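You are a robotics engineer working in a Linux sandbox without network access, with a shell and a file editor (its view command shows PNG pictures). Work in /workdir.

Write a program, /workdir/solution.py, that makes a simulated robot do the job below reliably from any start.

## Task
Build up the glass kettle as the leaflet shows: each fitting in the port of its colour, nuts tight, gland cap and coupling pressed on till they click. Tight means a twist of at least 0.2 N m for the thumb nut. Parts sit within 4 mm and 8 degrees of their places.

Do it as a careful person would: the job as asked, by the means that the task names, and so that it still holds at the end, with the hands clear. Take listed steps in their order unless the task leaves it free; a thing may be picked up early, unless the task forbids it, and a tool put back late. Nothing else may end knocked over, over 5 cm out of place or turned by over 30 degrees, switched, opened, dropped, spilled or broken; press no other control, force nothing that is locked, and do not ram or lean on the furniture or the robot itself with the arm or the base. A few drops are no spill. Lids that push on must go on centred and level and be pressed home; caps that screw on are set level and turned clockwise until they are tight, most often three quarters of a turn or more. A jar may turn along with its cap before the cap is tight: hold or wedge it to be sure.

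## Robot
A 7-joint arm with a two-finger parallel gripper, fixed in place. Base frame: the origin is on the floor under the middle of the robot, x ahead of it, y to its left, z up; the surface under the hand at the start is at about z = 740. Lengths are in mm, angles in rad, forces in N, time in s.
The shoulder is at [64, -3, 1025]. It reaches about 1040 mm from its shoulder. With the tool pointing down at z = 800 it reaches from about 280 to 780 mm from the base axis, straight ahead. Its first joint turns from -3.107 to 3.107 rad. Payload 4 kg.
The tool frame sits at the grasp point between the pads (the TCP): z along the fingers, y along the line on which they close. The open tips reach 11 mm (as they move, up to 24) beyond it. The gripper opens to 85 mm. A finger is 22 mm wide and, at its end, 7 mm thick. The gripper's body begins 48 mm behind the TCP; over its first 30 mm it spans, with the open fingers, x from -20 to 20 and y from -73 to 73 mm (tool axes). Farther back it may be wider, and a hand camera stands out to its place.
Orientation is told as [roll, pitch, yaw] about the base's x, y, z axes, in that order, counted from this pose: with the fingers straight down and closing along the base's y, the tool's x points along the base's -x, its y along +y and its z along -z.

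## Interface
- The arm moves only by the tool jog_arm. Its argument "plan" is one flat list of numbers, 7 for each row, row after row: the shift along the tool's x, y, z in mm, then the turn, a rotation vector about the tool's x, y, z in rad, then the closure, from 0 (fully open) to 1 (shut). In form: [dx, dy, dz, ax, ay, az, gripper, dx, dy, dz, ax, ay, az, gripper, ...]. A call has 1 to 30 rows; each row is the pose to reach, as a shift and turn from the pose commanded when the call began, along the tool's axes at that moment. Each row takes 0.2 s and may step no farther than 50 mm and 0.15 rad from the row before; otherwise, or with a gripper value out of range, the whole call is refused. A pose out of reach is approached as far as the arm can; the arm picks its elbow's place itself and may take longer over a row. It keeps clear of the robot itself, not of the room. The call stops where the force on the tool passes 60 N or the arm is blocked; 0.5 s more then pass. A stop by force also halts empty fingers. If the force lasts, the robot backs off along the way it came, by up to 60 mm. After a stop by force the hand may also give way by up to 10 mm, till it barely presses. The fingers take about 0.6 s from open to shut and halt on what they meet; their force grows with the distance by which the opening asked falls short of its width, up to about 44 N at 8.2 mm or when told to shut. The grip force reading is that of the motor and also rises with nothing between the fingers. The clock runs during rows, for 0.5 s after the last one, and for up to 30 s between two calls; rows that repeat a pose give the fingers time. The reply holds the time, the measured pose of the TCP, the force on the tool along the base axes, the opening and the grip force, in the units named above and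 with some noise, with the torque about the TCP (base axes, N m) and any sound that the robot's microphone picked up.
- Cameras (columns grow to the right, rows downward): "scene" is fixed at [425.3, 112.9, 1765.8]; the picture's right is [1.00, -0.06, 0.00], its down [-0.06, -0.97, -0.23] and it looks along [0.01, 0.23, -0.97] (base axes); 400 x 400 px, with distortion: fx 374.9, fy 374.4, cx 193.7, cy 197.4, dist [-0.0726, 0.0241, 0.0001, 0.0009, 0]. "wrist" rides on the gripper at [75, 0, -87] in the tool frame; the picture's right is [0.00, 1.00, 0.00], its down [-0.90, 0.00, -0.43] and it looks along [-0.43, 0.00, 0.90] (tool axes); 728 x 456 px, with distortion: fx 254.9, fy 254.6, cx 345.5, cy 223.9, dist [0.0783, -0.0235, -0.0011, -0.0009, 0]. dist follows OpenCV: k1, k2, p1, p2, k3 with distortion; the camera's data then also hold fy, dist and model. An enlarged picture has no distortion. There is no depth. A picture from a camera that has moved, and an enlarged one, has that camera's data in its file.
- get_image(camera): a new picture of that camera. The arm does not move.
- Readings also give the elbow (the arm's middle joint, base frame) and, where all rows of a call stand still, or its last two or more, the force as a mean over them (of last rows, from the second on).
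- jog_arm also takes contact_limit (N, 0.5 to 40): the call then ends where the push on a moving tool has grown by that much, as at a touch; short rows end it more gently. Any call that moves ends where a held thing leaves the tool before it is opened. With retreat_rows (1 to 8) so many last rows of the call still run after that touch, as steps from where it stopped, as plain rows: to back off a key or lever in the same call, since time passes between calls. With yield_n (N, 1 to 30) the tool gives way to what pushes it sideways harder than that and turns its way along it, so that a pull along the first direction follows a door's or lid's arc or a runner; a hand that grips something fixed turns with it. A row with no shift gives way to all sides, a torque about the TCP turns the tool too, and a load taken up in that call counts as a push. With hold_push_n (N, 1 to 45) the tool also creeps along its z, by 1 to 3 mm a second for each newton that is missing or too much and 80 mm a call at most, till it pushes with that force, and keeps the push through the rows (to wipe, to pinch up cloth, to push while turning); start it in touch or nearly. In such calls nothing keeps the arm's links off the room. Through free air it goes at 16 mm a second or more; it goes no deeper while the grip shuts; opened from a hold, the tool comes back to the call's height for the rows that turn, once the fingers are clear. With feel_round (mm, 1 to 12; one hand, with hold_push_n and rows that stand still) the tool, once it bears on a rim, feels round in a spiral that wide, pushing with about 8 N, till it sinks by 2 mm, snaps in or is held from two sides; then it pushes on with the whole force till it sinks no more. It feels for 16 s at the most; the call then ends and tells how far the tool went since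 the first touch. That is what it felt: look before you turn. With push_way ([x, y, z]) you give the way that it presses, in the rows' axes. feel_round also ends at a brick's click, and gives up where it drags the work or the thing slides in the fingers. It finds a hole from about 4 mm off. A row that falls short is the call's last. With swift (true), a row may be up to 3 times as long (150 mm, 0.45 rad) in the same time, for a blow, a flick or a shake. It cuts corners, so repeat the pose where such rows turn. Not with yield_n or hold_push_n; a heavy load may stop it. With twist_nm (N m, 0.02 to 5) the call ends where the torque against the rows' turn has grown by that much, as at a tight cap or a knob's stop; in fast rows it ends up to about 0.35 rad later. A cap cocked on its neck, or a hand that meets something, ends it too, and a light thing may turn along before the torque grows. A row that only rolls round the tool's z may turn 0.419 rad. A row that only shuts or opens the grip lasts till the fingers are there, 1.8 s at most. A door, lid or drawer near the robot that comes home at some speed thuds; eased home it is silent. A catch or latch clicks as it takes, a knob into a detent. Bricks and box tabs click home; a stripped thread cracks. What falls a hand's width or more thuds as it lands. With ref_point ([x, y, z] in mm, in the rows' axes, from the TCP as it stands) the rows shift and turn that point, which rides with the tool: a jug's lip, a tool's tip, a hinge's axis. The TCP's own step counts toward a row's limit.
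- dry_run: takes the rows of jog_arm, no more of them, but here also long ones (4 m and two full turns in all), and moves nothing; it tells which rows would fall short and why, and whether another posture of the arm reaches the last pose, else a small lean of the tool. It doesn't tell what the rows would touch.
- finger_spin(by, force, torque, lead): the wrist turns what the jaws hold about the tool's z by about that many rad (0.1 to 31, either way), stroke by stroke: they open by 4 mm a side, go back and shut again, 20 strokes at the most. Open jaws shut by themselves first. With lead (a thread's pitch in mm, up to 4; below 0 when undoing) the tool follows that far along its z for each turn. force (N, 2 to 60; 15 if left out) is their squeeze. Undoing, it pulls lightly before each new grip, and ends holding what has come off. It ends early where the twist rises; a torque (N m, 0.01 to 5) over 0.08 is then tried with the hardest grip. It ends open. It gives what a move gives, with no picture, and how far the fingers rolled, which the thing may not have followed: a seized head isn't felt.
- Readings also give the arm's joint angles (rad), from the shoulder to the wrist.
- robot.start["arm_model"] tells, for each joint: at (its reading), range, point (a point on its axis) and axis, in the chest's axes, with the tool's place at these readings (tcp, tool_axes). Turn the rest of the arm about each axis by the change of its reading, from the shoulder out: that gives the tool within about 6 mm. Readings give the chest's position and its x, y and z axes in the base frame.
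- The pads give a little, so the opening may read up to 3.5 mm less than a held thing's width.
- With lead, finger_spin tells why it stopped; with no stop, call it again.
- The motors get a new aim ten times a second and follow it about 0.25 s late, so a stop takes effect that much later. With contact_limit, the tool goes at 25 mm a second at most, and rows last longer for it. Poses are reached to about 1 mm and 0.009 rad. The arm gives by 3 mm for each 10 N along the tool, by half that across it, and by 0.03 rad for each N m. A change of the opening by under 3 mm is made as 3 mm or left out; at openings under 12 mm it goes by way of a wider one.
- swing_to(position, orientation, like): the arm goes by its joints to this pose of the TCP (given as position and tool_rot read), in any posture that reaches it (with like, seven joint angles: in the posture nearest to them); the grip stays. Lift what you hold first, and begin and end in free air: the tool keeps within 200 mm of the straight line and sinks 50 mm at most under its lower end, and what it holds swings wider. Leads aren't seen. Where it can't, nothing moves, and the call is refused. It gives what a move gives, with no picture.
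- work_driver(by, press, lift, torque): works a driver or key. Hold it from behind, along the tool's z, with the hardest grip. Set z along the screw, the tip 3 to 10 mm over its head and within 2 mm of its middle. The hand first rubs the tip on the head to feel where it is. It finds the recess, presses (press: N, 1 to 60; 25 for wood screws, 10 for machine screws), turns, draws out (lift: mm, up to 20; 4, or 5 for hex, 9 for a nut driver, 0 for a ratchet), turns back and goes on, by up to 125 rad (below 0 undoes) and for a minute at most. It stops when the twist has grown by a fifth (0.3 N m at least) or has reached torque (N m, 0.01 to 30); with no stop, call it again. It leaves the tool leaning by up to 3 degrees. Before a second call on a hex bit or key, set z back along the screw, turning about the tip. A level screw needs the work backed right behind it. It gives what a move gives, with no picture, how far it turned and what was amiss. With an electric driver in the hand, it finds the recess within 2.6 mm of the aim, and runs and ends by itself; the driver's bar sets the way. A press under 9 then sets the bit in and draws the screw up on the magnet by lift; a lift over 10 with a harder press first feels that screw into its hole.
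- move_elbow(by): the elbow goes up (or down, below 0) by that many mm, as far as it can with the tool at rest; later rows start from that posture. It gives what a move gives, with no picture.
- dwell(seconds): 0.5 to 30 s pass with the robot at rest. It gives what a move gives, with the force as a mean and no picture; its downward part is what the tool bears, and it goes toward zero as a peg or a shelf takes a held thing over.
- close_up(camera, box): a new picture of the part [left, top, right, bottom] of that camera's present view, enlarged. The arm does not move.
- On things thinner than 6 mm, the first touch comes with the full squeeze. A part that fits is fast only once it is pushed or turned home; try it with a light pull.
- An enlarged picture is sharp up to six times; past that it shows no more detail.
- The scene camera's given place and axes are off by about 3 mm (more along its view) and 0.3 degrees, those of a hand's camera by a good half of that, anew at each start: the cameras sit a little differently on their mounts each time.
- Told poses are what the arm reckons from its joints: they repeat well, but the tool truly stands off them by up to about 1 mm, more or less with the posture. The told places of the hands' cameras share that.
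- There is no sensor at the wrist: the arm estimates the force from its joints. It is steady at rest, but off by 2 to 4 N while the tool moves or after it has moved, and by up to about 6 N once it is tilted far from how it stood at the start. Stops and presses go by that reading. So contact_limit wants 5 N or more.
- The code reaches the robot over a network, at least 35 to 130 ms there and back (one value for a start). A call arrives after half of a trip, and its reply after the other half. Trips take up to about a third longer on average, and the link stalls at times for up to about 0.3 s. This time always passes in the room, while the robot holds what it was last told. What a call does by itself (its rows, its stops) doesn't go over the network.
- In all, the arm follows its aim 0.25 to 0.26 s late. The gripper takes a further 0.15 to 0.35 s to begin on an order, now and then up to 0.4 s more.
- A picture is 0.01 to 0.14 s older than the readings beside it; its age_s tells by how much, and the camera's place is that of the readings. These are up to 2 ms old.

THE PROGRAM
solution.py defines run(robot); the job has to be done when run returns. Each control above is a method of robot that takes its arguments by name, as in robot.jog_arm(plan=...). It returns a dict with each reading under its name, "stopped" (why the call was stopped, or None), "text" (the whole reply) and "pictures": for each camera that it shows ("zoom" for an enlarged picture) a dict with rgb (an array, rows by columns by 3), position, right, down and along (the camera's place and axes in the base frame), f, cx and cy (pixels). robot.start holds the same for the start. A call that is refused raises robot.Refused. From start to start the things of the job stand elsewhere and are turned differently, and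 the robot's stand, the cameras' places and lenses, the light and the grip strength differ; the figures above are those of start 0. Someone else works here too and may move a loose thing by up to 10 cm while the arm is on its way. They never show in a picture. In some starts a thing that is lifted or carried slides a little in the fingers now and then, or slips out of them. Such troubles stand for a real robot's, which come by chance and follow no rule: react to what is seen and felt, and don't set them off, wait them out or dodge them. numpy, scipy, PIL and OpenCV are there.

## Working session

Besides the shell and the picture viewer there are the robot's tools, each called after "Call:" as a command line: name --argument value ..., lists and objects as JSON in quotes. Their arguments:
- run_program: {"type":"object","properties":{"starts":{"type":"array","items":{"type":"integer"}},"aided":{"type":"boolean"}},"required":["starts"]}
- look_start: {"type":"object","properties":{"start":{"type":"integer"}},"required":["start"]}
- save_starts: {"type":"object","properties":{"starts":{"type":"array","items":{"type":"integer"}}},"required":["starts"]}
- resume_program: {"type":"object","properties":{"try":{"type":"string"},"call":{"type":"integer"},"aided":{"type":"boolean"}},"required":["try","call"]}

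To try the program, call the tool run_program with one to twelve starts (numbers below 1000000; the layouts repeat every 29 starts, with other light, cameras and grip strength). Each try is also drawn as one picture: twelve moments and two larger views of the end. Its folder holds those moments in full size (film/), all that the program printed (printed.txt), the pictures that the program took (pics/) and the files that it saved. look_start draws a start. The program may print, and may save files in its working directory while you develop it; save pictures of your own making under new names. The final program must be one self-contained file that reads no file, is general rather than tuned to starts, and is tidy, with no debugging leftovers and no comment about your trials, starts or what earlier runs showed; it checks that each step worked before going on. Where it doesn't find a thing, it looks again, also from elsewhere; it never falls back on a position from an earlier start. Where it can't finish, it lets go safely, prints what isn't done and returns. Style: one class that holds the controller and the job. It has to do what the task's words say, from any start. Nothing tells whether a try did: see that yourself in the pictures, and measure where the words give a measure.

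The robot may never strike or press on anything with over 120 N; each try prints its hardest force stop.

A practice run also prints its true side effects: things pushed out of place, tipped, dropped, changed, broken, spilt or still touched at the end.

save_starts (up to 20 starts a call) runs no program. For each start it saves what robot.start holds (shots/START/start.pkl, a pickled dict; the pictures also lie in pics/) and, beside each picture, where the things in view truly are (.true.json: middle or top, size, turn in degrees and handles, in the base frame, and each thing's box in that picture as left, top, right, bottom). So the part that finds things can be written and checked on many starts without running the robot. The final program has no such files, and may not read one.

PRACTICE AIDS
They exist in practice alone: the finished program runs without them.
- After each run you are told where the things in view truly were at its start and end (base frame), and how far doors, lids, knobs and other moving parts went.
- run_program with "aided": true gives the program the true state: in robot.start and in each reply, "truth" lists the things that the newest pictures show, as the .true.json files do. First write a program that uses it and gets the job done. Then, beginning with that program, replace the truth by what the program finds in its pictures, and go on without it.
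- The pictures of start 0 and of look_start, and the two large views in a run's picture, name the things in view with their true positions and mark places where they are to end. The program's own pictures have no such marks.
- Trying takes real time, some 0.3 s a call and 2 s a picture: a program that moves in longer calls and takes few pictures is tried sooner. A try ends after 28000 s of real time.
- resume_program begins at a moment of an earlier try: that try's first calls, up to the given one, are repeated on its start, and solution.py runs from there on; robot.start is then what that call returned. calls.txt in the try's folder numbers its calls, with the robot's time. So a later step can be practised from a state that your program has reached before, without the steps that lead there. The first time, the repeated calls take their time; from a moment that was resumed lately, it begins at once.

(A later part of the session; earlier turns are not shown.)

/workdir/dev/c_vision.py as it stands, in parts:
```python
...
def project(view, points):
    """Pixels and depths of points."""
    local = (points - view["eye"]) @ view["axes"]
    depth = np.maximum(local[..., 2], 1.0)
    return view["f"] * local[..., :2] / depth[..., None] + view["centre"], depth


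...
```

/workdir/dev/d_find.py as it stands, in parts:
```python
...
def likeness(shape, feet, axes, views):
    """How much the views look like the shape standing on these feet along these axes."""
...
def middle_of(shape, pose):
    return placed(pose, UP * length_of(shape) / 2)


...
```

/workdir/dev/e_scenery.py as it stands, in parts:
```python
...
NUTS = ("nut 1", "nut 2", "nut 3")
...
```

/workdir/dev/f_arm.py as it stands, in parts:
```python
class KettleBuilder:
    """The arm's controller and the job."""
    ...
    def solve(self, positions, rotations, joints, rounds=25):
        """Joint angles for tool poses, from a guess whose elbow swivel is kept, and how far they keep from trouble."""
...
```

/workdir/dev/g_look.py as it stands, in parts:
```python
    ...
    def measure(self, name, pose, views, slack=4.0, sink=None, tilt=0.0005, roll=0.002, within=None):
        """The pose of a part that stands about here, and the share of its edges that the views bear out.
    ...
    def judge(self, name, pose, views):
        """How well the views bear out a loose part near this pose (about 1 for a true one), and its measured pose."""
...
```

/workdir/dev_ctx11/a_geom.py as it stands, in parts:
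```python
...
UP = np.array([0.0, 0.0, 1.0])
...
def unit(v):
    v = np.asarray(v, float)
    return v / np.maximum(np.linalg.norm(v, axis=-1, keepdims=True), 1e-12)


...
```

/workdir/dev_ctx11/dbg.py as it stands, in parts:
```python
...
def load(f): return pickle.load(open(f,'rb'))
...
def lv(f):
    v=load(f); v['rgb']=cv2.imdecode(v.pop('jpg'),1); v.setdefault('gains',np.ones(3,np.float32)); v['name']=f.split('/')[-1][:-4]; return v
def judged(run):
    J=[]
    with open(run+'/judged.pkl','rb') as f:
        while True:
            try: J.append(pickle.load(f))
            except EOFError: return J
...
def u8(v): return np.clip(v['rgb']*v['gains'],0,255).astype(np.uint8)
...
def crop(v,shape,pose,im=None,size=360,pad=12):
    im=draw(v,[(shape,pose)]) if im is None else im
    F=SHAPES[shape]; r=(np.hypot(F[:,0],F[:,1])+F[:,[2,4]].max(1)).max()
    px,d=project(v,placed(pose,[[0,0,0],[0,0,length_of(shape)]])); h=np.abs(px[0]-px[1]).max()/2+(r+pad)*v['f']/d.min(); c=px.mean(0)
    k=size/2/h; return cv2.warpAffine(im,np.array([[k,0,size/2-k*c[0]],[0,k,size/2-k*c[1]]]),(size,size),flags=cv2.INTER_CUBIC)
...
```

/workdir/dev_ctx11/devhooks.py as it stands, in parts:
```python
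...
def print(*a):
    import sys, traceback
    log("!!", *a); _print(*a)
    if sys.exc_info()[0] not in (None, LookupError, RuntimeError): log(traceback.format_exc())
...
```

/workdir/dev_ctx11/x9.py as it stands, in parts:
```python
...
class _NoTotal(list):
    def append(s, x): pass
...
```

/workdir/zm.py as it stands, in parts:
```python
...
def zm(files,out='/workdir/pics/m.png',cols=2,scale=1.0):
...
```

```bash
cd /workdir && sed -n 1,200p dev/c_vision.py
```

```text
# ---------------------------------------------------------------- pictures

#                     red  yellow  blue  green  black  hole  white
TYPICAL = np.array([(200, 62, 60), (235, 190, 60), (55, 90, 175), (55, 135, 75), (55, 55, 56), (15, 15, 15),
                    (200, 200, 198)] + 6 * [(100, 120, 108)], float)
OPPONENT = np.array([(1 / 3, 1 / 3, 1 / 3), (1.5, -1.5, 0), (0, -1.5, 1.5)])
MAT_TINT = np.array([-0.19, 0.0, -0.11])
RED_MAP, YELLOW_MAP, BLUE_MAP, GREEN_MAP, DARK_MAP, LIGHT_MAP, MAT_MAP, BLUE_MAT_MAP, EDGE_MAP = range(9)


def balance_of(pictures):
    """Gains that bring the green mat in these pictures to a standard colour and brightness."""
    logs = np.vstack([np.log(cv2.blur(p["rgb"].astype(np.float32), (5, 5))[::3, ::3] + 1).reshape(-1, 3)
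                      for p in pictures])
    tint = logs[:, [0, 2]] - logs[:, [1]]
    greenish = (tint[:, 0] < -0.06) & (tint[:, 1] < 0.03) & (tint.sum(1) < -0.14) & (tint.sum(1) > -0.55)
    if greenish.sum() < 100:
        return np.ones(3)
    centre = np.median(tint[greenish], 0)
    for _ in range(3):
        mat = np.linalg.norm(tint - centre, axis=1) < 0.07
        centre = np.median(tint[mat], 0)
    return np.exp(MAT_TINT - [centre[0], 0, centre[1]]) * 120 / np.exp(np.median(logs[mat, 1]))


def make_view(picture, gains, mount=None, width=None):
    """A picture with its camera's pose; for the hand camera, corrected by how it sits on its mount."""
    rgb = picture["rgb"]
    if "dist" in picture:
        lens = np.array([(picture["f"], 0, picture["cx"]), (0, picture["fy"], picture["cy"]), (0, 0, 1)])
        plain = np.array([(picture["f"], 0, picture["cx"]), (0, picture["f"], picture["cy"]), (0, 0, 1)])
        rgb = cv2.undistort(rgb, lens, np.array(picture["dist"], float), None, plain)
    axes = frame(picture["along"], picture["right"])
    view = {"rgb": rgb, "gains": np.float32(gains), "f": picture["f"], "width": width,
            "centre": np.array([picture["cx"], picture["cy"]]),
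            "eye": np.array(picture["position"], float), "axes": axes}
    if mount is not None:
        tool_axes = axes @ camera_axes().T
        view["tool"] = (view["eye"] - tool_axes @ CAMERA_AT, tool_axes)
        remount(view, mount)
    return view


def joined(pictures):
    """One picture out of several enlarged ones that were taken from the same place."""
    scales = pictures[0]["f"] / np.array([[p["f"]] for p in pictures])
    corners = -scales * [(p["cx"], p["cy"]) for p in pictures]
    low, high = corners.min(0), (corners + scales * [p["rgb"].shape[1::-1] for p in pictures]).max(0)
    width, height = np.round(high - low).astype(int)
    rgb = np.zeros((height, width, 3), np.uint8)
    for picture, scale, corner in zip(pictures, scales, corners):
        cv2.warpAffine(picture["rgb"], np.c_[scale * np.eye(2), corner - low], (width, height), rgb,
                       cv2.INTER_LINEAR, cv2.BORDER_TRANSPARENT)
    return {**pictures[0], "rgb": rgb, "cx": -low[0], "cy": -low[1]}


def reframed(view, rgb, corner=0, scale=1.0):
    """The view with a cut or scaled picture."""
    kept = {key: view[key] for key in view if key not in ("open", "maps", "opponent")}
    return {**kept, "rgb": rgb, "f": scale * view["f"], "centre": scale * (view["centre"] - corner + 0.5) - 0.5}


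def halved(view):
    return reframed(view, cv2.resize(view["rgb"], None, fx=0.5, fy=0.5, interpolation=cv2.INTER_AREA), scale=0.5)


def cut_out(view, points, border):
    """The part of a view that shows these points and so many mm round them."""
    pixels, depth = project(view, points)
    pad, size = border * view["f"] / depth.min(), np.array(view["rgb"].shape[1::-1])
    low = np.clip(pixels.min(0) - pad, 0, size - 16).astype(int)
    high = np.clip(pixels.max(0) + pad, low + 16, size).astype(int)
    return reframed(view, view["rgb"][low[1]:high[1], low[0]:high[0]], low)


def camera_axes():
    return frame([-np.sin(CAMERA_LEAN), 0, np.cos(CAMERA_LEAN)], [0, 1, 0])


def remount(view, mount):
    view["eye"], view["axes"] = compose(view["tool"], (CAMERA_AT + mount[:3], turn(mount[3:]) @ camera_axes()))


def project(view, points):
    """Pixels and depths of points."""
    local = (points - view["eye"]) @ view["axes"]
    depth = np.maximum(local[..., 2], 1.0)
    return view["f"] * local[..., :2] / depth[..., None] + view["centre"], depth


def in_picture(view, pixels, margin=0):
    height, width = view["rgb"].shape[:2]
    return ((pixels >= margin) & (pixels <= np.array([width, height]) - 1 - margin)).all(-1)


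def rectify(view, image, grid, height):
    """The image as it falls on a level plane, on a grid (pose of its corner, cell, columns and rows)."""
    (corner, axes), cell, size = grid
    lens = np.array([(view["f"], 0, view["centre"][0]), (0, view["f"], view["centre"][1]), (0, 0, 1)])
    to_camera = view["axes"].T @ np.stack([cell * axes[:, 0], cell * axes[:, 1], corner + height * UP - view["eye"]], 1)
    plane = cv2.warpPerspective(image, lens @ to_camera, size, flags=cv2.INTER_LINEAR | cv2.WARP_INVERSE_MAP)
    plane[to_camera[2, 0] * np.arange(size[0]) + to_camera[2, 1] * np.arange(size[1])[:, None] < -to_camera[2, 2]] = 0
    return plane


def grid_round(centre, axes, half_x, half_y, cell):
    corner = np.r_[centre[:2], TABLE_Z] - axes @ [half_x, half_y, 0]
    return (corner, axes), cell, (int(2 * half_x / cell) + 1, int(2 * half_y / cell) + 1)


def grid_points(grid, rows, columns, heights):
    return placed(grid[0], np.stack([columns * grid[1], rows * grid[1], heights], -1))


def ring_mean(image, inner, outer, cell):
    """The mean of a grid over a ring round each cell."""
    offsets = np.arange(-int(outer / cell) - 1, int(outer / cell) + 2) * cell
    radius = np.hypot(offsets, offsets[:, None])
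    mask = np.clip((outer - radius) / cell + 0.5, 0, 1) * (np.clip((radius - inner) / cell + 0.5, 0, 1) if inner else 1)
    return cv2.filter2D(image, -1, np.float32(mask / mask.sum()), borderType=cv2.BORDER_CONSTANT)


def behind_hand(view, points):
    """Which points the hand hides from its own camera."""
    if "tool" not in view:
        return np.zeros(len(points), bool)
    to_tool = inverse(view["tool"])
    eye = placed(to_tool, view["eye"])
    ways = placed(to_tool, points) - eye + 1e-9
    spans = (sight_boxes(view["width"] + 2)[None] - eye) / ways[:, None, None]
    enter, leave = spans.min(2).max(-1), spans.max(2).min(-1)
    return ((enter < leave) & (enter < 1) & (leave > 0)).any(1)


def open_part(view):
    """Mask of the pixels that show the room and not the hand."""
    if "open" not in view:
        mask = (view["rgb"].max(-1) > 0).astype(np.uint8)
        if "tool" in view:
            for box in sight_boxes(view["width"]):
                corners = np.array(list(itertools.product(*(box + [[-2], [2]]).T)))
                pixels = project(view, placed(view["tool"], corners))[0]
                cv2.fillConvexPoly(mask, cv2.convexHull(np.clip(pixels, -2e4, 2e4).astype(np.int32)), 0)
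        view["open"] = mask
    return view["open"]


def colour_maps(view):
    """How far (0 to 255) each pixel is red, yellow, blue, green, dark, light, green mat or blue mat."""
    if "maps" not in view:
        def above(value, level, softness):
            return np.clip(0.5 + (value - level) / softness, 0, 1)

        logs = np.log(cv2.GaussianBlur(view["rgb"] * view["gains"], (0, 0), 0.8) + 3)
        u, v = logs[..., 0] - logs[..., 1], logs[..., 2] - logs[..., 1]
        light = logs.max(-1) - np.log(123, dtype=np.float32)
        red = above(u, 0.42, 0.2) * above(v, -0.5, 0.2)
        yellow = above(-v, 0.4, 0.2) * above(u, -0.1, 0.1) * (1 - red)
        blue = above(v, 0.33, 0.14)
        green = above(-u, 0.43, 0.15) * above(-v, 0.2, 0.1)
        rest = np.clip(1 - red - yellow - blue - green, 0, 1)
        lit = above(light, -0.95, 0.3)
        mat = rest * lit * above(-u - 0.6 * v, 0.14, 0.08) * above(-u, 0.08, 0.05) * above(-v, 0.0, 0.06)
        blue_mat = (rest - mat) * lit * above(v - u, 0.2, 0.1)
        grey = rest - mat - blue_mat
        pale = above(light, -0.1, 0.3)
        maps = np.stack([red, yellow, blue, green, grey * (1 - pale), grey * pale, mat, blue_mat], -1)
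        view["maps"] = (255 * maps * open_part(view)[..., None]).astype(np.uint8)
    return view["maps"]


def edge_map(view):
    """How far (0 to 1) each pixel lies on an edge."""
    logs = np.log(cv2.GaussianBlur(view["rgb"] @ view["gains"], (0, 0), 0.7) + 40)
    return np.clip(cv2.morphologyEx(logs, cv2.MORPH_GRADIENT, np.ones((3, 3))) / 0.15 - 0.3, 0, 1) * open_part(view)


def cast(faces, eye, rays):
    """Distance to and material of what rays from an eye meet first, all in a shape's own frame."""
    x, y, r0, h0, r1, h1, material = faces.T
    slope = (r1 - r0) / (h1 - h0)
    ex, ey, radius = eye[0] - x, eye[1] - y, r0 + slope * (eye[2] - h0)
    dx, dy, dz = rays.T[:, :, None]
    a = dx * dx + dy * dy - (slope * dz) ** 2 + 1e-12
    b = ex * dx + ey * dy - radius * slope * dz
    square = b * b - a * (ex * ex + ey * ey - radius * radius)
    root = np.sqrt(np.maximum(square, 0))
    nearest = np.full(square.shape, np.inf)
    for t in ((-b - root) / a, (-b + root) / a):
        share = (eye[2] + t * dz - h0) / (h1 - h0)
        nearest = np.where((square > 0) & (t > 0) & (share >= 0) & (share <= 1), np.minimum(nearest, t), nearest)
    distance = nearest.min(1)
    return distance, np.where(np.isfinite(distance), material[nearest.argmin(1)], AIR).astype(int)


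def outline_of(faces, eye, spacing):
    """Points and directions along all rims and flanks of a shape, and which of them are flanks."""
    points, ways, flank = [], [], []
    rims = np.unique(np.vstack([faces[:, :4], faces[:, [0, 1, 4, 5]]]).round(1), axis=0)
    for x, y, r, h in rims[rims[:, 2] > 1]:
```

```bash
cd /workdir && sed -n 200,375p dev/c_vision.py; cat dev/dbg.py; cat dev/t23.py; df -h . | tail -1; ls runs | tail -30
```

```text
    for x, y, r, h in rims[rims[:, 2] > 1]:
        count = int(np.clip(2 * np.pi * r / spacing, 12, 140))
        out = heading(np.arange(count) * 2 * np.pi / count)
        points.append([x, y, h] + r * out)
        ways.append(np.cross(UP, out))
        flank += [False] * count
    for x, y, r0, h0, r1, h1, _ in faces[np.abs(faces[:, 5] - faces[:, 3]) > 2.5]:
        count = int(np.clip(abs(h1 - h0) / spacing, 1, 40))
        slope = (r1 - r0) / (h1 - h0)
        h = h0 + (h1 - h0) * (np.arange(count) + 0.5) / count
        r = r0 + slope * (h - h0)
        cosine = (r[0] + slope * (eye[2] - h[0])) / max(np.hypot(eye[0] - x, eye[1] - y), 1e-6)
        for side in (-1, 1) if abs(cosine) < 1 else ():
            out = heading(azimuth(eye[:2] - [x, y]) + side * np.arccos(cosine))
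            points.append([x, y, 0] + r[:, None] * out + h[:, None] * UP)
            ways.append(np.tile(unit(slope * out + UP), (count, 1)))
            flank += [True] * count
    return np.vstack(points), np.vstack(ways), np.array(flank)


def opponent_of(view):
    """The picture as brightness, two colour differences and greyness, which highlights and shade leave alone."""
    if "opponent" not in view:
        rgb = cv2.GaussianBlur(view["rgb"] * view["gains"], (0, 0), 0.8)
        logs = np.log(rgb + 6)
        grey = -330 * np.hypot(logs[..., 0] - logs[..., 1] - 0.04, logs[..., 2] - logs[..., 1])
        view["opponent"] = np.dstack([rgb @ np.float32(OPPONENT.T), np.maximum(grey, -100)])
    return view["opponent"]


def sample(image, pixels):
    return cv2.remap(image, np.float32(pixels), None, cv2.INTER_LINEAR, borderMode=cv2.BORDER_REPLICATE)


def edges_of(shape, pose, view, others=()):
    """The edges of a shape that a view should show, each with the change of colour across it."""
    faces = SHAPES[shape]
    eye = placed(inverse(pose), view["eye"])
    points, ways, flank = outline_of(faces, eye, max(1.5, 4 * np.linalg.norm(eye) / view["f"]))
    keep = in_picture(view, project(view, placed(pose, points))[0], 3) & ~behind_hand(view, placed(pose, points))
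    points, ways, flank = points[keep], ways[keep], flank[keep]
    across = unit(np.cross(ways, points - eye))
    (near_a, a), (near_b, b) = (cast(faces, eye, unit(points + side * across - eye)) for side in (0.3, -0.3))
    distance = np.linalg.norm(points - eye, axis=1)
    keep = (np.maximum(near_a, near_b) > distance - 1.0) & (np.minimum(near_a, near_b) < distance + 4.0)
    keep &= (a != BLADES) & (b != BLADES) & ~((a == b) & (flank | np.isin(a, (GLASS, COIL, HOLE, MIRROR, BLACK))))
    keep &= ~(np.isin(a, (GLASS, COIL)) & np.isin(b, (GLASS, COIL)))
    for other, other_pose in others:
        to_other = inverse(other_pose)
        origin = placed(to_other, view["eye"])
        keep &= cast(SHAPES[other], origin, unit(placed(to_other, placed(pose, points)) - origin))[0] > distance - 0.5
    if keep.sum() <= 10:
        return None
    points, across, flank = points[keep], across[keep] * np.where(a > b, -1, 1)[keep, None], flank[keep]
    a, b = np.minimum(a, b)[keep], np.maximum(a, b)[keep]
    change = (TYPICAL[a] - TYPICAL[b]) @ OPPONENT.T
    change[(a <= GREEN) & (b != HOLE), 0] = 0
    change = np.c_[unit(change), np.zeros(len(a))]
    unsigned = (a == b) | (a > WHITE)
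    shiny = np.isin(a, (STEEL, MIRROR)) & (b == AIR)
    weight = np.where(shiny & flank, 0.15, np.where(unsigned, 0.4, 1.0))
    beyond = sample(opponent_of(view), project(view, placed(pose, points - 3.5 * across))[0][None])[0]
    sight = unit(eye)
    mirrors_ceiling = (sight * [1, 1, -1]) @ pose[1][2] > 0.3
    grey = (a == STEEL) & (b == AIR) & (beyond[:, 3] < -40) & mirrors_ceiling
    change[grey], unsigned[grey], weight[grey] = (0, 0, 0, 1), False, 1.0
    points = points + 0.45 * across * (grey & flank)[:, None]
    return {"points": points, "across": across, "change": change, "unsigned": unsigned, "weight": weight}


def edge_pixels(edges, pose, view):
    """Where the edges lie in the picture, the directions across them, and their size of a pixel."""
    pixels, depth = project(view, placed(pose, edges["points"]))
    normals = unit(project(view, placed(pose, edges["points"] + edges["across"]))[0] - pixels)
    return pixels, normals, depth / view["f"]


def edge_strength(edges, view, pixels, normals, blur=0.8):
    """Contrast of the expected kind, and the brightness, at a row of pixels for each edge."""
    image = cv2.GaussianBlur(opponent_of(view), (0, 0), blur) if blur > 0.8 else opponent_of(view)
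    across, along = 1.5 * blur * normals[:, None], normals[:, None, ::-1] * [1, -1]
    a, b = (sum(sample(image, pixels + side * across + k * along) for k in (-1.5, 0, 1.5)) / 3 for side in (1, -1))
    signed = np.maximum(np.einsum("nkc,nc->nk", a - b, edges["change"]), 0)
    contrast = np.where(edges["unsigned"][:, None], np.linalg.norm((a - b)[..., :3], axis=-1), signed)
    return contrast, (a[..., 0] + b[..., 0]) / 2 + 25


def nearest_edges(edges, pose, view, reach):
    """For each edge: how far off (mm) the likeliest edge within reach lies, and how distinct it is."""
    pixels, normals, scale = edge_pixels(edges, pose, view)
    span = max(reach / np.median(scale), 2.0)
    stride = max(0.5, span / 30)
    steps = np.arange(-np.ceil(span / stride) - 1, np.ceil(span / stride) + 2) * stride
    contrast, brightness = edge_strength(edges, view, pixels[:, None] + steps[:, None] * normals[:, None], normals)
    left, mid, right = contrast[:, :-2], contrast[:, 1:-1], contrast[:, 2:]
    relative = mid / brightness[:, 1:-1]
    merit = ((mid >= left) & (mid > right)) * relative ** 2 / (relative ** 2 + 0.09 ** 2)
    best = (merit * np.exp(-(steps[1:-1] / span) ** 2)).argmax(1)
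    rows = np.arange(len(best))
    left, mid, right = left[rows, best], mid[rows, best], right[rows, best]
    offset = steps[1:-1][best] + stride * np.clip((right - left) / (2 * (2 * mid - left - right) + 1e-6), -0.5, 0.5)
    crossing = edge_strength({**edges, "unsigned": rows >= 0}, view, (pixels + offset[:, None] * normals)[:, None],
                             normals[:, ::-1] * [1, -1])[0][:, 0]
    return offset * scale, merit[rows, best] / (1 + (crossing / (0.45 * mid + 3)) ** 4), scale


def best_shift(pairs, pose, shifts, step):
    """Of shifts that lie a step apart, the one that lays a pose's edges on the most contrast in their views."""
    total = 0
    for edges, view in pairs:
        pixels, normals, scale = edge_pixels(edges, pose, view)
        centre, stride = placed(pose, edges["points"].mean(0)), max(step / np.median(scale), 1.0)
        moves = np.round((project(view, centre + shifts)[0] - project(view, centre)[0]) / stride)
        moves, index = np.unique(moves, axis=0, return_inverse=True)
        samples = pixels[:, None] + stride * moves
        contrast, brightness = edge_strength(edges, view, samples, normals, max(0.6 * stride, 0.8))
        total = total + (edges["weight"] @ (contrast / (contrast + 0.15 * brightness)))[index.ravel()]
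    return shifts[total.argmax()]


def fit(shape, pose, views, spread, search=0.0, reach=2.0, finest=0.7, others=(), mount=None, about=None,
        axes=np.eye(3)):
    """Fits a pose to the edges in some views.

    spread tells how far the pose may be off (three shifts, three turns, along axes and about a point).
    With mount, the hand camera's place on its mount is fitted too, in place.
    Returns the pose and the share of its edges that the views bear out.
    """
    middle = UP * length_of(shape) / 2 if about is None else about
    start = (placed(pose, middle), pose[1])
    basis = np.kron(np.eye(2), axes)
    count = 6 if mount is None else 12
    belief = np.diag(1 / np.array([1.0] * 6 + [2.0] * 3 + [0.004] * 3) ** 2)[:count, :count]
    belief[:6, :6] = basis @ np.diag(1 / np.array(spread, float) ** 2) @ basis.T

    def visible():
        pairs = [(edges_of(shape, pose, view, others), view) for view in views]
        return [pair for pair in pairs if pair[0]]

    pairs = visible()
    if pairs and search:
        step = max(0.6, search / (9 if min(spread[:3]) > 1 else 18))
        counts = [int(min(search, 2 * s) / step) for s in spread[:3]]
        shifts = step * np.array(list(itertools.product(*(range(-n, n + 1) for n in counts)))) @ axes.T
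        pose = (pose[0] + best_shift(pairs, pose, shifts, step), pose[1])
    support = 0.0
    for k, within in enumerate(np.geomspace(reach, finest, 9)):
        pairs = visible() if k % 3 == 0 else pairs
        if not pairs:
            return pose, 0.0
        centre = placed(pose, middle)
        state = np.r_[centre - start[0], turn_of(pose[1] @ start[1].T), () if mount is None else mount]
        normal, gradient, borne, due = belief.copy(), -belief @ state, 0.0, 0.0
        for edges, view in pairs:
            offset, merit, scale = nearest_edges(edges, pose, view, within)
            points, across = placed(pose, edges["points"]), edges["across"] @ pose[1].T
            rows = [across, np.cross(points - centre, across)]
            if mount is not None:
                rows += [-across @ view["tool"][1], -np.cross(points - view["eye"], across) @ view["tool"][1]]
            rows = np.hstack(rows)
            noise = 0.35 * within + 0.3 * scale
            weight = edges["weight"] * merit / (1 + (offset / noise) ** 2) / noise ** 2
            normal += rows.T @ (rows * weight[:, None])
            gradient += rows.T @ (offset * weight)
            borne += edges["weight"] @ (merit * (np.abs(offset) < 0.65 * finest + 0.7 * scale))
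            due += edges["weight"].sum()
        change = np.linalg.solve(normal, gradient)
        rotation = turn(change[3:6]) @ pose[1]
        pose, support = (centre + change[:3] - rotation @ middle, rotation), borne / due
        if mount is not None:
            mount += change[6:]
            for view in views:
                remount(view, mount)
    return pose, support


import sys,glob,pickle,time
sys.path.insert(0,'/workdir')
exec(''.join(open(f).read() for f in sorted(glob.glob('/workdir/dev/[a-e]_*.py'))))
from zm import zm
from truth import truth,bench
def draw(view,items,pts=True):
    im=u8(view).copy()
    for shape,pose in items:
        e=edges_of(shape,pose,view)
        if e is None: continue
        px=edge_pixels(e,pose,view)[0]; off,m,sc=nearest_edges(e,pose,view,0.7)
        for u,ok in zip(px,(m>0.3)&(np.abs(off)<0.45+.7*sc)):
            cv2.circle(im,tuple((u*16).astype(int)),12,(0,255,255) if ok else (255,0,255),-1,cv2.LINE_AA,4)
    return im
def load(f): return pickle.load(open(f,'rb'))
np.set_printoptions(suppress=True,linewidth=200,precision=3)
def lv(f):
    v=load(f); v['rgb']=cv2.imdecode(v.pop('jpg'),1); v.setdefault('gains',np.ones(3,np.float32)); v['name']=f.split('/')[-1][:-4]; return v
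def judged(run):
    J=[]
    with open(run+'/judged.pkl','rb') as f:
        while True:
            try: J.append(pickle.load(f))
            except EOFError: return J
def lvs(pat): return [lv(f) for f in sorted(glob.glob('/workdir/'+pat))]
def u8(v): return np.clip(v['rgb']*v['gains'],0,255).astype(np.uint8)
NAMES={'paddle stirrer':'stirrer','seal ring':'ring','head plate':'plate','stirrer gland':'gland','thermometer pocket':'pocket','stem thermometer':'thermometer','dropping funnel':'funnel','funnel stopper':'stopper','coil condenser':'condenser','vacuum nozzle':'nozzle','gland cap':'cap','stirrer coupling':'coupling','thumb nut':'nut','glass kettle':'kettle'}
def crop(v,shape,pose,im=None,size=360,pad=12):
    im=draw(v,[(shape,pose)]) if im is None else im
    F=SHAPES[shape]; r=(np.hypot(F[:,0],F[:,1])+F[:,[2,4]].max(1)).max()
    px,d=project(v,placed(pose,[[0,0,0],[0,0,length_of(shape)]])); h=np.abs(px[0]-px[1]).max()/2+(r+pad)*v['f']/d.min(); c=px.mean(0)
    k=size/2/h; return cv2.warpAffine(im,np.array([[k,0,size/2-k*c[0]],[0,k,size/2-k*c[1]]]),(size,size),flags=cv2.INTER_CUBIC)
def survey_data(s,run='010'):
    K=load(f'/workdir/runs/{run}_start{s}/kettle.pkl'); vs=lvs(f'runs/{run}_start{s}/v*_survey.pkl'); ks=lvs(f'runs/{run}_start{s}/v*_kettle.pkl')
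    o,yaw,R,z=bench(s); mount=np.zeros(6)
    for v in ks: remount(v,mount)
    pose,sup=fit('kettle',(np.r_[o,740],turn(UP*np.radians(yaw))),ks[:3],[5,5,.02,.003,.003,.03],reach=5,mount=mount)
    for v in vs+ks: remount(v,mount)
    return pose,vs,ks
def tour(s):
    run=glob.glob(f'/workdir/runs/*_start{s}/tour.pkl')[-1][:-9]; K,mount,ns,base=load(run+'/tour.pkl')
    close=[lv(f'{run}/v{n:03d}.pkl') for n in ns]; wide=[lv(f'{run}/v{n+1:03d}.pkl') for n in ns]
    for v,n in zip(close,ns): v['n']=n
    return K,close,wide,base
# offline planning from survey states
exec(open('/workdir/dev/dbg.py').read())
exec(''.join(open(f).read() for f in sorted(glob.glob('/workdir/dev/[f-h]_*.py'))))
def state(pat):
    n,d=load(min(glob.glob('/workdir/runs/'+pat),key=lambda f:(-int(f.split('/')[3][:3]),int(f.split('state_')[1].split('_')[0])))); k=KettleBuilder.__new__(KettleBuilder); k.__dict__.update(dict(moved=[],tried=[],leeway=0.,touched=np.zeros((0,3))),**d); return k
def show(k,name,r):
    return "%s:%s"%(name[:4], ("%.1f/l%.0f/o%.0f/r%.0f/s%d" % (r["cost"], np.degrees(np.arccos(np.clip(-r["on"][1][2, 2],-1,1))), r["opening"]-r["width"], r["release"]-r["width"], r["short"])).replace('/o22','').replace('/r22','').replace('/s0','').replace('/l0','') if r else 'NONE')
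if __name__=='__main__':
  for s in sys.argv[1:]:
    k=state(f'*_start{s}/state_*survey.pkl'); out=[]; t0=time.process_time()
    for name in JOB:
        if name in k.loose:
            on=k.lying_on(name)
            for k.leeway in np.arange(0,19,3.):
                r=k.plan_fitting(name); tag=''
                if not r and k.leeway>=6: r=k.plan_laying(name); tag='LAY'
                if r: break
            out.append(show(k,name,r)+(str(on) if on else '')+(' <<%s %d>>'%(tag,k.leeway) if k.leeway else ''))
            k.loose.pop(name)
        else: out.append(name+' UNSEEN')
        k.fitted[name]=k.seat_of(name)
    print(s,int(s)%29,' '.join(out),'cpu %.0f'%(time.process_time()-t0),flush=True)
/dev/vda        252G  6.8G   75G   9% /
035_start165
035_start177
035_start180
036_start183
036_start184
036_start185
036_start186
036_start188
036_start194
036_start195
036_start196
037_start184
038_start184
039_start187
039_start189
039_start190
039_start191
039_start206
039_start209
039_start213
039_start225
040_start197
040_start198
040_start199
040_start200
040_start201
040_start202
040_start203
040_start204
040_start242
```

```bash
cd /workdir && cat > dev/t42.py <<'EOF'
# crops of a nut at a true place in given views
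exec(open('/workdir/dev/dbg.py').read())
def cr(run,n,p,r=26,size=300):
    v=lv(f'runs/{run}/v{n:03d}.pkl'); px,d=project(v,np.array(p,float)); h=r*v['f']/d; k=size/2/h
    return cv2.warpAffine(u8(v),np.array([[k,0,size/2-k*px[0]],[0,k,size/2-k*px[1]]]),(size,size),flags=cv2.INTER_CUBIC)
ims=[cr('040_start199',n,[553,305,753]) for n in (276,283,288,295,328,334)]
import json
EOF
grep -i "nut" runs/040_start201/*.txt | grep -v log.txt | head -20; G="LOOSE|Trying|CHECK|PLAN|TAKE|IDENT" W=170 ./V 040_start201 "nut 1" 70
```

```text
runs/040_start201/printed.txt:Trying again: the nut 2 slipped out of the fingers.
runs/040_start201/printed.txt:Trying again: the nut 2 isn't where it was.
runs/040_start201/printed.txt:Trying again: the nut 2 doesn't sit in its place.
runs/040_start201/printed.txt:Trying again: the nut 2 doesn't sit in its place.
runs/040_start201/printed.txt:Trying again: the nut 2 doesn't sit in its place.
runs/040_start201/printed.txt:Trying again: the nut 2 doesn't sit in its place.
runs/040_start201/printed.txt:Trying again: the nut 2 slipped out of the fingers.
IDENT cpu 61 ..,748],0),'gland': ([235,490,817],0),'thermometer': ([327,639,752],80)}
PLAN condenser cost 1.27 on [ -7.28 -9.86 130.1 ] lean 60 pickz -0.93 open 46 rel 46 short 0 cpu 4.3 
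PLAN ring cost 1.20 on [44.85 26.31 27.95] lean 0 pickz -1.00 open 38 rel 38 short 0 cpu 0.5 
PLAN coupling cost 0.65 on [ 0. 0. 28.76] lean 0 pickz -1.00 open 44 rel 44 short 0 cpu 3.4 
PLAN pocket cost 1.28 on [ -0.07 -13.67 86.38] lean 75 pickz -0.99 open 46 rel 46 short 0 cpu 1.3 
CHECK ring 0.11
PLAN stirrer cost 2.43 on [ -7.24 13.25 107.54] lean 45 pickz -0.60 open 32 rel 32 short 0 cpu 4.4 
PLAN coupling cost 0.65 on [ 0. 0. 28.76] lean 0 pickz -1.00 open 44 rel 44 short 0 cpu 3.1 
PLAN pocket cost 1.29 on [ -0.08 -16.18 80.63] lean 75 pickz -0.99 open 46 rel 46 short 0 cpu 0.9 
CHECK stirrer 1.06
CHECK ring -0.28
PLAN plate cost 1.15 on [ 0. 0. 55.48] lean 0 pickz -1.00 open 49 rel 49 short 0 cpu 4.1 
PLAN coupling cost 0.66 on [ 0. 0. 28.76] lean 0 pickz -1.00 open 44 rel 44 short 0 cpu 2.9 
PLAN pocket cost 1.28 on [ -0.07 -13.67 86.38] lean 75 pickz -0.99 open 46 rel 46 short 0 cpu 1.0 
CHECK plate -0.51
PLAN nut 1 cost 0.81 on [ 0. 0. 27.57] lean 0 pickz -1.00 open 47 rel 47 short 0 cpu 1.3 
PLAN coupling cost 0.66 on [ 0. 0. 28.76] lean 0 pickz -1.00 open 44 rel 44 short 0 cpu 3.1 
PLAN pocket cost 1.25 on [ -0.07 -13.67 86.38] lean 75 pickz -0.99 open 46 rel 46 short 0 cpu 0.5 
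CHECK nut 1 7.15
PLAN nut 2 cost 0.70 on [ 0. 0. 27.57] lean 0 pickz -1.00 open 47 rel 47 short 0 cpu 1.3 
PLAN coupling cost 0.64 on [ 0. 0. 28.76] lean 0 pickz -1.00 open 44 rel 44 short 0 cpu 3.0 
PLAN pocket cost 1.31 on [ -0.07 -13.67 86.38] lean 75 pickz -0.99 open 46 rel 46 short 0 cpu 0.8 
!! Trying again: the nut 2 slipped out of the fingers.
IDENT cpu 4 ..9,752],80),'condenser': ([719,243,755],90),'nut 2': ([573,229,748],0)}
PLAN nut 2 cost 0.74 on [ 0. 0. 27.57] lean 0 pickz -1.00 open 47 rel 47 short 0 cpu 1.0 
PLAN coupling cost 0.66 on [ 0. 0. 28.76] lean 0 pickz -1.00 open 44 rel 44 short 0 cpu 1.9 
PLAN pocket cost 1.33 on [ -0.08 -16.18 80.63] lean 75 pickz -0.99 open 46 rel 46 short 0 cpu 0.6 
!! Trying again: the nut 2 isn't where it was.
IDENT cpu 3 ..9,752],80),'condenser': ([719,243,755],90),'nut 2': ([502,196,748],0)}
PLAN nut 2 cost 0.80 on [ 0. 0. 27.57] lean 0 pickz -1.00 open 47 rel 47 short 0 cpu 0.9 
PLAN coupling cost 0.70 on [ 0. 0. 30.76] lean 0 pickz -1.00 open 44 rel 44 short 0 cpu 1.6 
PLAN pocket cost 1.37 on [ -0.08 -16.18 80.63] lean 75 pickz -0.99 open 46 rel 46 short 0 cpu 0.8 
CHECK nut 2 -6.1
!! Trying again: the nut 2 doesn't sit in its place.
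PLAN nut 2 cost 1.20 on [ 0. 0. 31.57] lean 0 pickz -1.00 open 47 rel 47 short 0 cpu 1.7 
PLAN coupling cost 0.73 on [ 0. 0. 32.76] lean 0 pickz -1.00 open 44 rel 44 short 0 cpu 2.0 
PLAN pocket cost 1.43 on [ -0.07 -13.67 86.38] lean 75 pickz -0.99 open 46 rel 46 short 0 cpu 0.8 
CHECK nut 2 -5.07
!! Trying again: the nut 2 doesn't sit in its place.
PLAN nut 2 cost 1.11 on [ 0. 0. 31.57] lean 0 pickz -1.00 open 47 rel 47 short 0 cpu 1.3 
PLAN coupling cost 0.66 on [ 0. 0. 28.76] lean 0 pickz -1.00 open 44 rel 44 short 0 cpu 1.4 
PLAN pocket cost 1.41 on [ -0.08 -16.42 82.05] lean 60 pickz -0.91 open 46 rel 46 short 0 cpu 0.6 
CHECK nut 2 -4.84
!! Trying again: the nut 2 doesn't sit in its place.
PLAN nut 2 cost 1.23 on [ 0. 0. 31.57] lean 0 pickz -1.00 open 47 rel 47 short 0 cpu 1.5 
PLAN coupling cost 0.71 on [ 0. 0. 28.76] lean 0 pickz -1.00 open 44 rel 44 short 0 cpu 2.1 
PLAN pocket cost 1.39 on [ -0.08 -16.42 82.05] lean 60 pickz -0.91 open 46 rel 46 short 0 cpu 0.6 
CHECK nut 2 -5.5
!! Trying again: the nut 2 doesn't sit in its place.
PLAN nut 2 cost 1.23 on [ 0. 0. 31.57] lean 0 pickz -1.00 open 47 rel 47 short 0 cpu 1.3 
PLAN coupling cost 0.73 on [ 0. 0. 30.76] lean 0 pickz -1.00 open 44 rel 44 short 0 cpu 2.1 
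PLAN pocket cost 1.46 on [ -0.08 -16.18 80.63] lean 75 pickz -0.99 open 46 rel 46 short 0 cpu 0.9 
!! Trying again: the nut 2 slipped out of the fingers.
```

```bash
cd /workdir && cat > dev/t42.py <<'EOF'
# crops of a nut at a true place in given views
exec(open('/workdir/dev/dbg.py').read())
def cr(run,n,p,r=24,size=250):
    v=lv(f'runs/{run}/v{n:03d}.pkl'); px,d=project(v,np.array(p,float)); h=r*v['f']/d; k=size/2/h
    return cv2.warpAffine(u8(v),np.array([[k,0,size/2-k*px[0]],[0,k,size/2-k*px[1]]]),(size,size),flags=cv2.INTER_CUBIC)
ims=[cr('040_start199',n,[553,305,753]) for n in (276,283,288,295)]
ims+=[cr('040_start201',n,[502,196,748]) for n in (331,333)]
ims+=[cr('040_start201',n,[573,229,748]) for n in (301,)]
print(sorted(glob.glob('runs/039_start209/v30*')))
J=judged('runs/039_start209') if glob.glob('runs/039_start209/judged.pkl') else None
zm(ims,cols=4,out='pics/m.png')
EOF
python3 dev/t42.py; grep -n -i "nut" runs/031_start116/printed.txt runs/031_start121/printed.txt; grep -l "nut . slipped" runs/*/printed.txt
```

```text
['runs/039_start209/v300.pkl', 'runs/039_start209/v302.pkl', 'runs/039_start209/v309.pkl']
runs/031_start116/printed.txt:2:Trying again: the nut 2 slipped out of the fingers.
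runs/031_start116/printed.txt:3:Trying again: the nut 2 doesn't sit in its place.
runs/031_start116/printed.txt:4:Trying again: the nut 2 doesn't sit in its place.
runs/031_start116/printed.txt:5:Trying again: the nut 2 doesn't sit in its place.
runs/031_start121/printed.txt:2:Trying again: the nut 2 slipped out of the fingers.
runs/031_start116/printed.txt
runs/031_start121/printed.txt
runs/040_start199/printed.txt
runs/040_start201/printed.txt
```

View /workdir/pics/m.png

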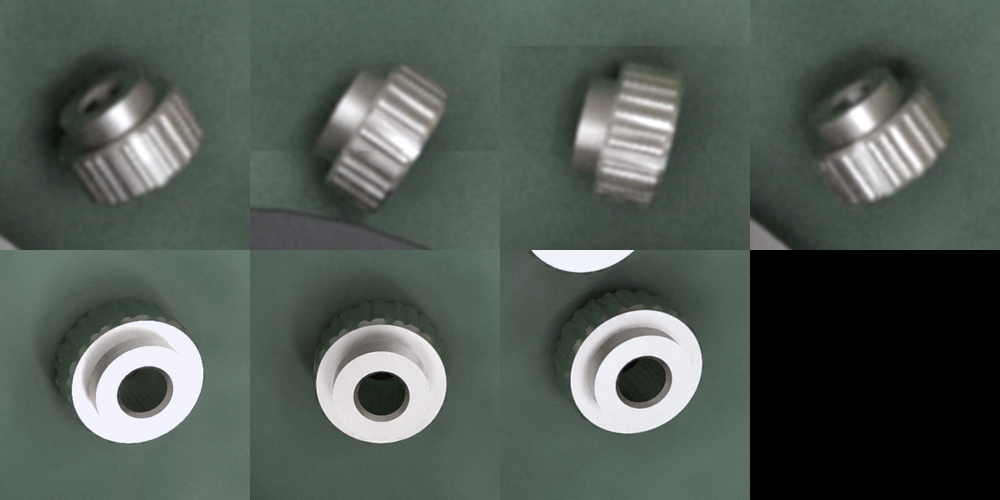

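```bash
cd /workdir && cat > dev/t43.py <<'EOF'
# upright / inverted nut hypotheses on close views
exec(open('/workdir/dev/dbg.py').read())
exec(''.join(open(f).read() for f in sorted(glob.glob('/workdir/dev/[f-h]_*.py'))))
cases=[('040_start201',(331,333),1),('040_start201',(362,364),1),('040_start201',(395,397),1),('040_start201',(426,428),1),('040_start201',(457,459),1),
('039_start209',(300,302),0),('039_start213',(321,323),0),('039_start213',(358,360),0),('039_start213',(395,397),0),('039_start213',(428,430),0),('039_start213',(463,465),0)]
ims=[]
for run,ns,inv in cases:
    st=[f for f in sorted(glob.glob(f'runs/{run}/state_*.pkl'),key=lambda f:int(f.split('state_')[1].split('_')[0])) if int(f.split('state_')[1].split('_')[0])<ns[0]][-1]
    k=KettleBuilder.__new__(KettleBuilder); k.__dict__.update(dict(touched=np.zeros((0,3))),**load(st)[1]); k.tried=[1]; k.held=None
    for n in NUTS: k.loose.pop(n,None); k.fitted.pop(n,None)
    vs=[lv(f'runs/{run}/v{n:03d}.pkl') for n in ns]
    A=np.zeros((3,3));b=np.zeros(3)
    for v in vs:
        d=unit(v['axes']@np.r_[(np.array(v['rgb'].shape[1::-1])/2-v['centre'])/v['f'],1]); P=np.eye(3)-np.outer(d,d); A+=P; b+=P@v['eye']
    c=np.linalg.solve(A,b); up=(c-8.5*UP,np.eye(3)); up=k.measure('nut 1',up,vs,6.)[0]
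    dn=(up[0]+22*UP,np.diag([1.,-1,-1])) if inv else (up[0]+17*UP,np.diag([1.,-1,-1]))
    out=[]
    for p in (up,dn):
        m,q=k.judge('nut 1',p,vs); q2,s=k.measure('nut 1',p,vs,2.)
        out.append('%.2f sup %.2f like %.2f z %.1f'%(m,s,likeness('nut',q2[0][None],q2[1][None,:,2],vs)[0],middle_of('nut',q2)[2]))
        if len(sys.argv)>1 and ns[0] in (331,362,300,358): ims.append(crop(vs[0],'nut',q2,size=250,pad=4))
    print(run,ns,'INV' if inv else 'up ',' | '.join(out))
if ims: zm(ims,cols=4,out='pics/m.png')
EOF
OMP_NUM_THREADS=1 python3 dev/t43.py 1; cat dev/e_scenery.py | sed -n 1,120p
```

```text
040_start201 (331, 333) INV 0.93 sup 0.67 like 0.76 z 743.2 | 0.83 sup 0.58 like 0.82 z 748.2
040_start201 (362, 364) INV 0.85 sup 0.82 like 0.57 z 865.4 | 0.65 sup 0.55 like 0.60 z 869.2
040_start201 (395, 397) INV 0.91 sup 0.81 like 0.62 z 865.4 | 0.71 sup 0.58 like 0.58 z 870.5
040_start201 (426, 428) INV 0.76 sup 0.83 like 0.40 z 865.2 | 0.62 sup 0.62 like 0.46 z 870.2
040_start201 (457, 459) INV 0.86 sup 0.83 like 0.57 z 865.1 | 0.67 sup 0.59 like 0.54 z 870.1
039_start209 (300, 302) up  1.23 sup 0.89 like 0.95 z 748.1 | 0.74 sup 0.47 like 0.78 z 753.0
039_start213 (321, 323) up  0.85 sup 0.91 like 0.34 z 746.4 | 0.59 sup 0.75 like 0.26 z 751.2
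039_start213 (358, 360) up  0.96 sup 0.90 like 0.54 z 748.2 | 0.50 sup 0.47 like 0.41 z 753.2
039_start213 (395, 397) up  0.95 sup 0.88 like 0.55 z 747.7 | 0.69 sup 0.65 like 0.57 z 752.6
039_start213 (428, 430) up  0.96 sup 0.91 like 0.53 z 748.3 | 0.50 sup 0.47 like 0.41 z 753.2
039_start213 (463, 465) up  0.79 sup 0.90 like 0.25 z 747.7 | 0.62 sup 0.72 like 0.23 z 752.5
# ---------------------------------------------------------------- the other things on the bench

LEVELS = np.arange(0.0, 290.0, 6.0)
UNSEEN_HEIGHT = 280.0


def silhouettes(view, parts, margin=3.0):
    """Mask of the pixels that these parts cover."""
    mask = np.zeros(view["rgb"].shape[:2], np.uint8)
    circle = heading(np.arange(24) * np.pi / 12)
    for shape, pose in parts:
        faces = body_of(shape)
        faces[:, [2, 4]] += margin + 5 * (shape in ("funnel", "condenser"))
        for x, y, r0, h0, r1, h1, _ in faces:
            rims = np.vstack([[x, y, h0 - margin] + r0 * circle, [x, y, h1 + margin] + r1 * circle])
            pixels = np.clip(project(view, placed(pose, rims))[0], -2e4, 2e4)
            cv2.fillConvexPoly(mask, cv2.convexHull(pixels.astype(np.int32)), 1)
    return mask


def height_map(views, grid, parts):
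    """How high things other than the known parts stand.

    Nothing stands where a view sees past onto the mat; below that, a thing's top is where the views agree best.
    Returns the heights and where the mat lies bare.
    """
    evidence = []
    for view in views:
        maps = colour_maps(dict(view))
        mat = (maps[..., MAT_MAP].astype(int) + maps[..., BLUE_MAT_MAP] > 150).astype(np.uint8)
        mat = cv2.erode(cv2.morphologyEx(mat, cv2.MORPH_CLOSE, np.ones((3, 3))), np.ones((3, 3)))
        telling = open_part(view) * (1 - silhouettes(view, parts))
        grey = cv2.GaussianBlur(np.log(view["rgb"] @ view["gains"] / 60 + 1), (0, 0), view["f"] / 220)
        evidence.append(np.uint8(70 * np.dstack([open_part(view), telling, mat * telling, grey * telling]) + 0.5))
    heights = np.zeros(grid[2][::-1], np.float32)
    covered, least = np.ones(heights.shape, bool), np.full(heights.shape, np.inf)
    for level in LEVELS:
        layers = np.stack([rectify(view, image, grid, level) for view, image in zip(views, evidence)])
        seen, telling, mat, grey = layers.transpose(3, 0, 1, 2) / np.float32(70)
        count = telling.sum(0)
        covered &= mat.sum(0) < 0.6 + 0.1 * count
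        if level == 0:
            front = ndimage.median_filter(ndimage.binary_opening(~covered, np.ones((5, 5))).argmax(0), 61)
            bench = np.arange(len(heights))[:, None] >= front
            bare = ~covered & bench
            covered &= count > 0.25 * seen.sum(0)
            heights[seen.sum(0) < 1.5] = UNSEEN_HEIGHT
        spread = np.abs(grey - telling * grey.sum(0) / (count + 1e-3)).sum(0)
        discord = ((cv2.GaussianBlur(spread, (0, 0), 4) + 0.03)
                   / (cv2.GaussianBlur(np.maximum(count - 1, 0), (0, 0), 4) + 0.1) - level / 1e4)
        better = covered & (discord < least) & (count > 1.5)
        heights[better], least[better] = level, discord[better]
    return ndimage.grey_opening(ndimage.median_filter(heights, 3) * bench, (2, 2)), bare


def points_of(heights, grid):
    """Points on the tops and the walls of a height map."""
    rows, columns = np.indices(heights.shape)
    lowest = ndimage.minimum_filter(heights, 3)
    points = []
    for drop in np.arange(0, LEVELS[-1], 18):
        wall = (heights - drop > lowest) & ((drop == 0) | ((rows + columns) % 3 == 0))
        taken = wall | ((heights > 0) & (drop == 0) & (rows % 5 == 0) & (columns % 5 == 0))
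        points.append(grid_points(grid, rows[taken], columns[taken], heights[taken] - drop - 3))
    return np.vstack(points)


# ---------------------------------------------------------------- the job and its grips

# In the leaflet's order: what takes the part, its foot's place there, and three heights above that place:
# where its way in begins, below which it is safely in, and where it first meets resistance.
JOB = {
    "ring": ("kettle", (0, 0, 100), 24, 3, 2),
    "stirrer": ("kettle", (0, 0, 26), 90, 8, 0),
    "plate": ("kettle", (0, 0, 112), 94, 4, 0),
    "nut 1": ("kettle", STUDS[0] + 122 * UP, 18, 11, 7.5),
    "nut 2": ("kettle", STUDS[1] + 122 * UP, 18, 11, 7.5),
    "nut 3": ("kettle", STUDS[2] + 122 * UP, 18, 11, 7.5),
    "gland": ("plate", (0, 0, 22.5), 71.5, 13, 0),
    "cap": ("gland", (0, 0, 37), 34.5, 12, 7),
    "coupling": ("stirrer", (0, 0, 166), 15, 11, 7.5),
    "pocket": ("plate", PORTS[RED] - 42 * UP, 68, 15, 0),
    "thermometer": ("pocket", (0, 0, 12), 72, 40, 0),
    "funnel": ("plate", PORTS[YELLOW] - 8 * UP, 34, 15, 0),
    "stopper": ("funnel", (0, 0, 115), 14, 9, 0),
    "condenser": ("plate", PORTS[BLUE] + 4 * UP, 22, 15, 0),
    "nozzle": ("condenser", (0, 0, 112), 14, 9, 0),
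}
NUTS = ("nut 1", "nut 2", "nut 3")
SNAPPING = ("cap", "coupling")
PLUGS = ("gland", "stopper", "nozzle")
SLIM = ("stirrer", "pocket", "thermometer", "funnel", "condenser")
SQUAT = ("nut", "cap", "coupling")
THREAD_PITCH = 1.25

# Sections that the pads may take: lowest and highest point, radius, and the drawback of holding there.
# Those with a drawback over 1 only serve to fetch a part from beside something.
SECTIONS = {
    "ring": ((2, 12, 8, 0),),
    "stirrer": ((140, 178, 5, 0), (110, 150, 5, 0), (80, 120, 5, 0), (50, 90, 5, 0.2)),
    "plate": ((26, 44, 13.4, 0),),
    "nut": ((2, 17, 12.7, 0),),
    "gland": ((21, 37, 13, 0),),
    "cap": ((0, 13, 13, 0),),
    "coupling": ((3, 22, 11, 0),),
    "pocket": ((68, 84, 12, 0), (49, 65, 9, 0.6), (14, 42, 4.5, 1.2)),
    "thermometer": ((78, 90, 17, 0), (25, 60, 2.5, 0.6)),
    "funnel": ((72, 103, 17, 0.1), (111, 129, 12, 0), (34, 43, 12, 1.2)),
    "stopper": ((14, 28, 11, 0),),
    "condenser": ((107, 126, 12, 0), (52, 78, 16, 0.6), (22, 31, 12, 1.2)),
    "nozzle": ((14, 27, 11, 0),),
}


def on_pads(points, width):
    """Which points in the tool frame lie safely between the pads."""
    behind_tip = finger_reach(width) - points[:, 2]
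    return (np.abs(points[:, 0]) <= 11) & (behind_tip >= 2.5) & (behind_tip <= 38)
```

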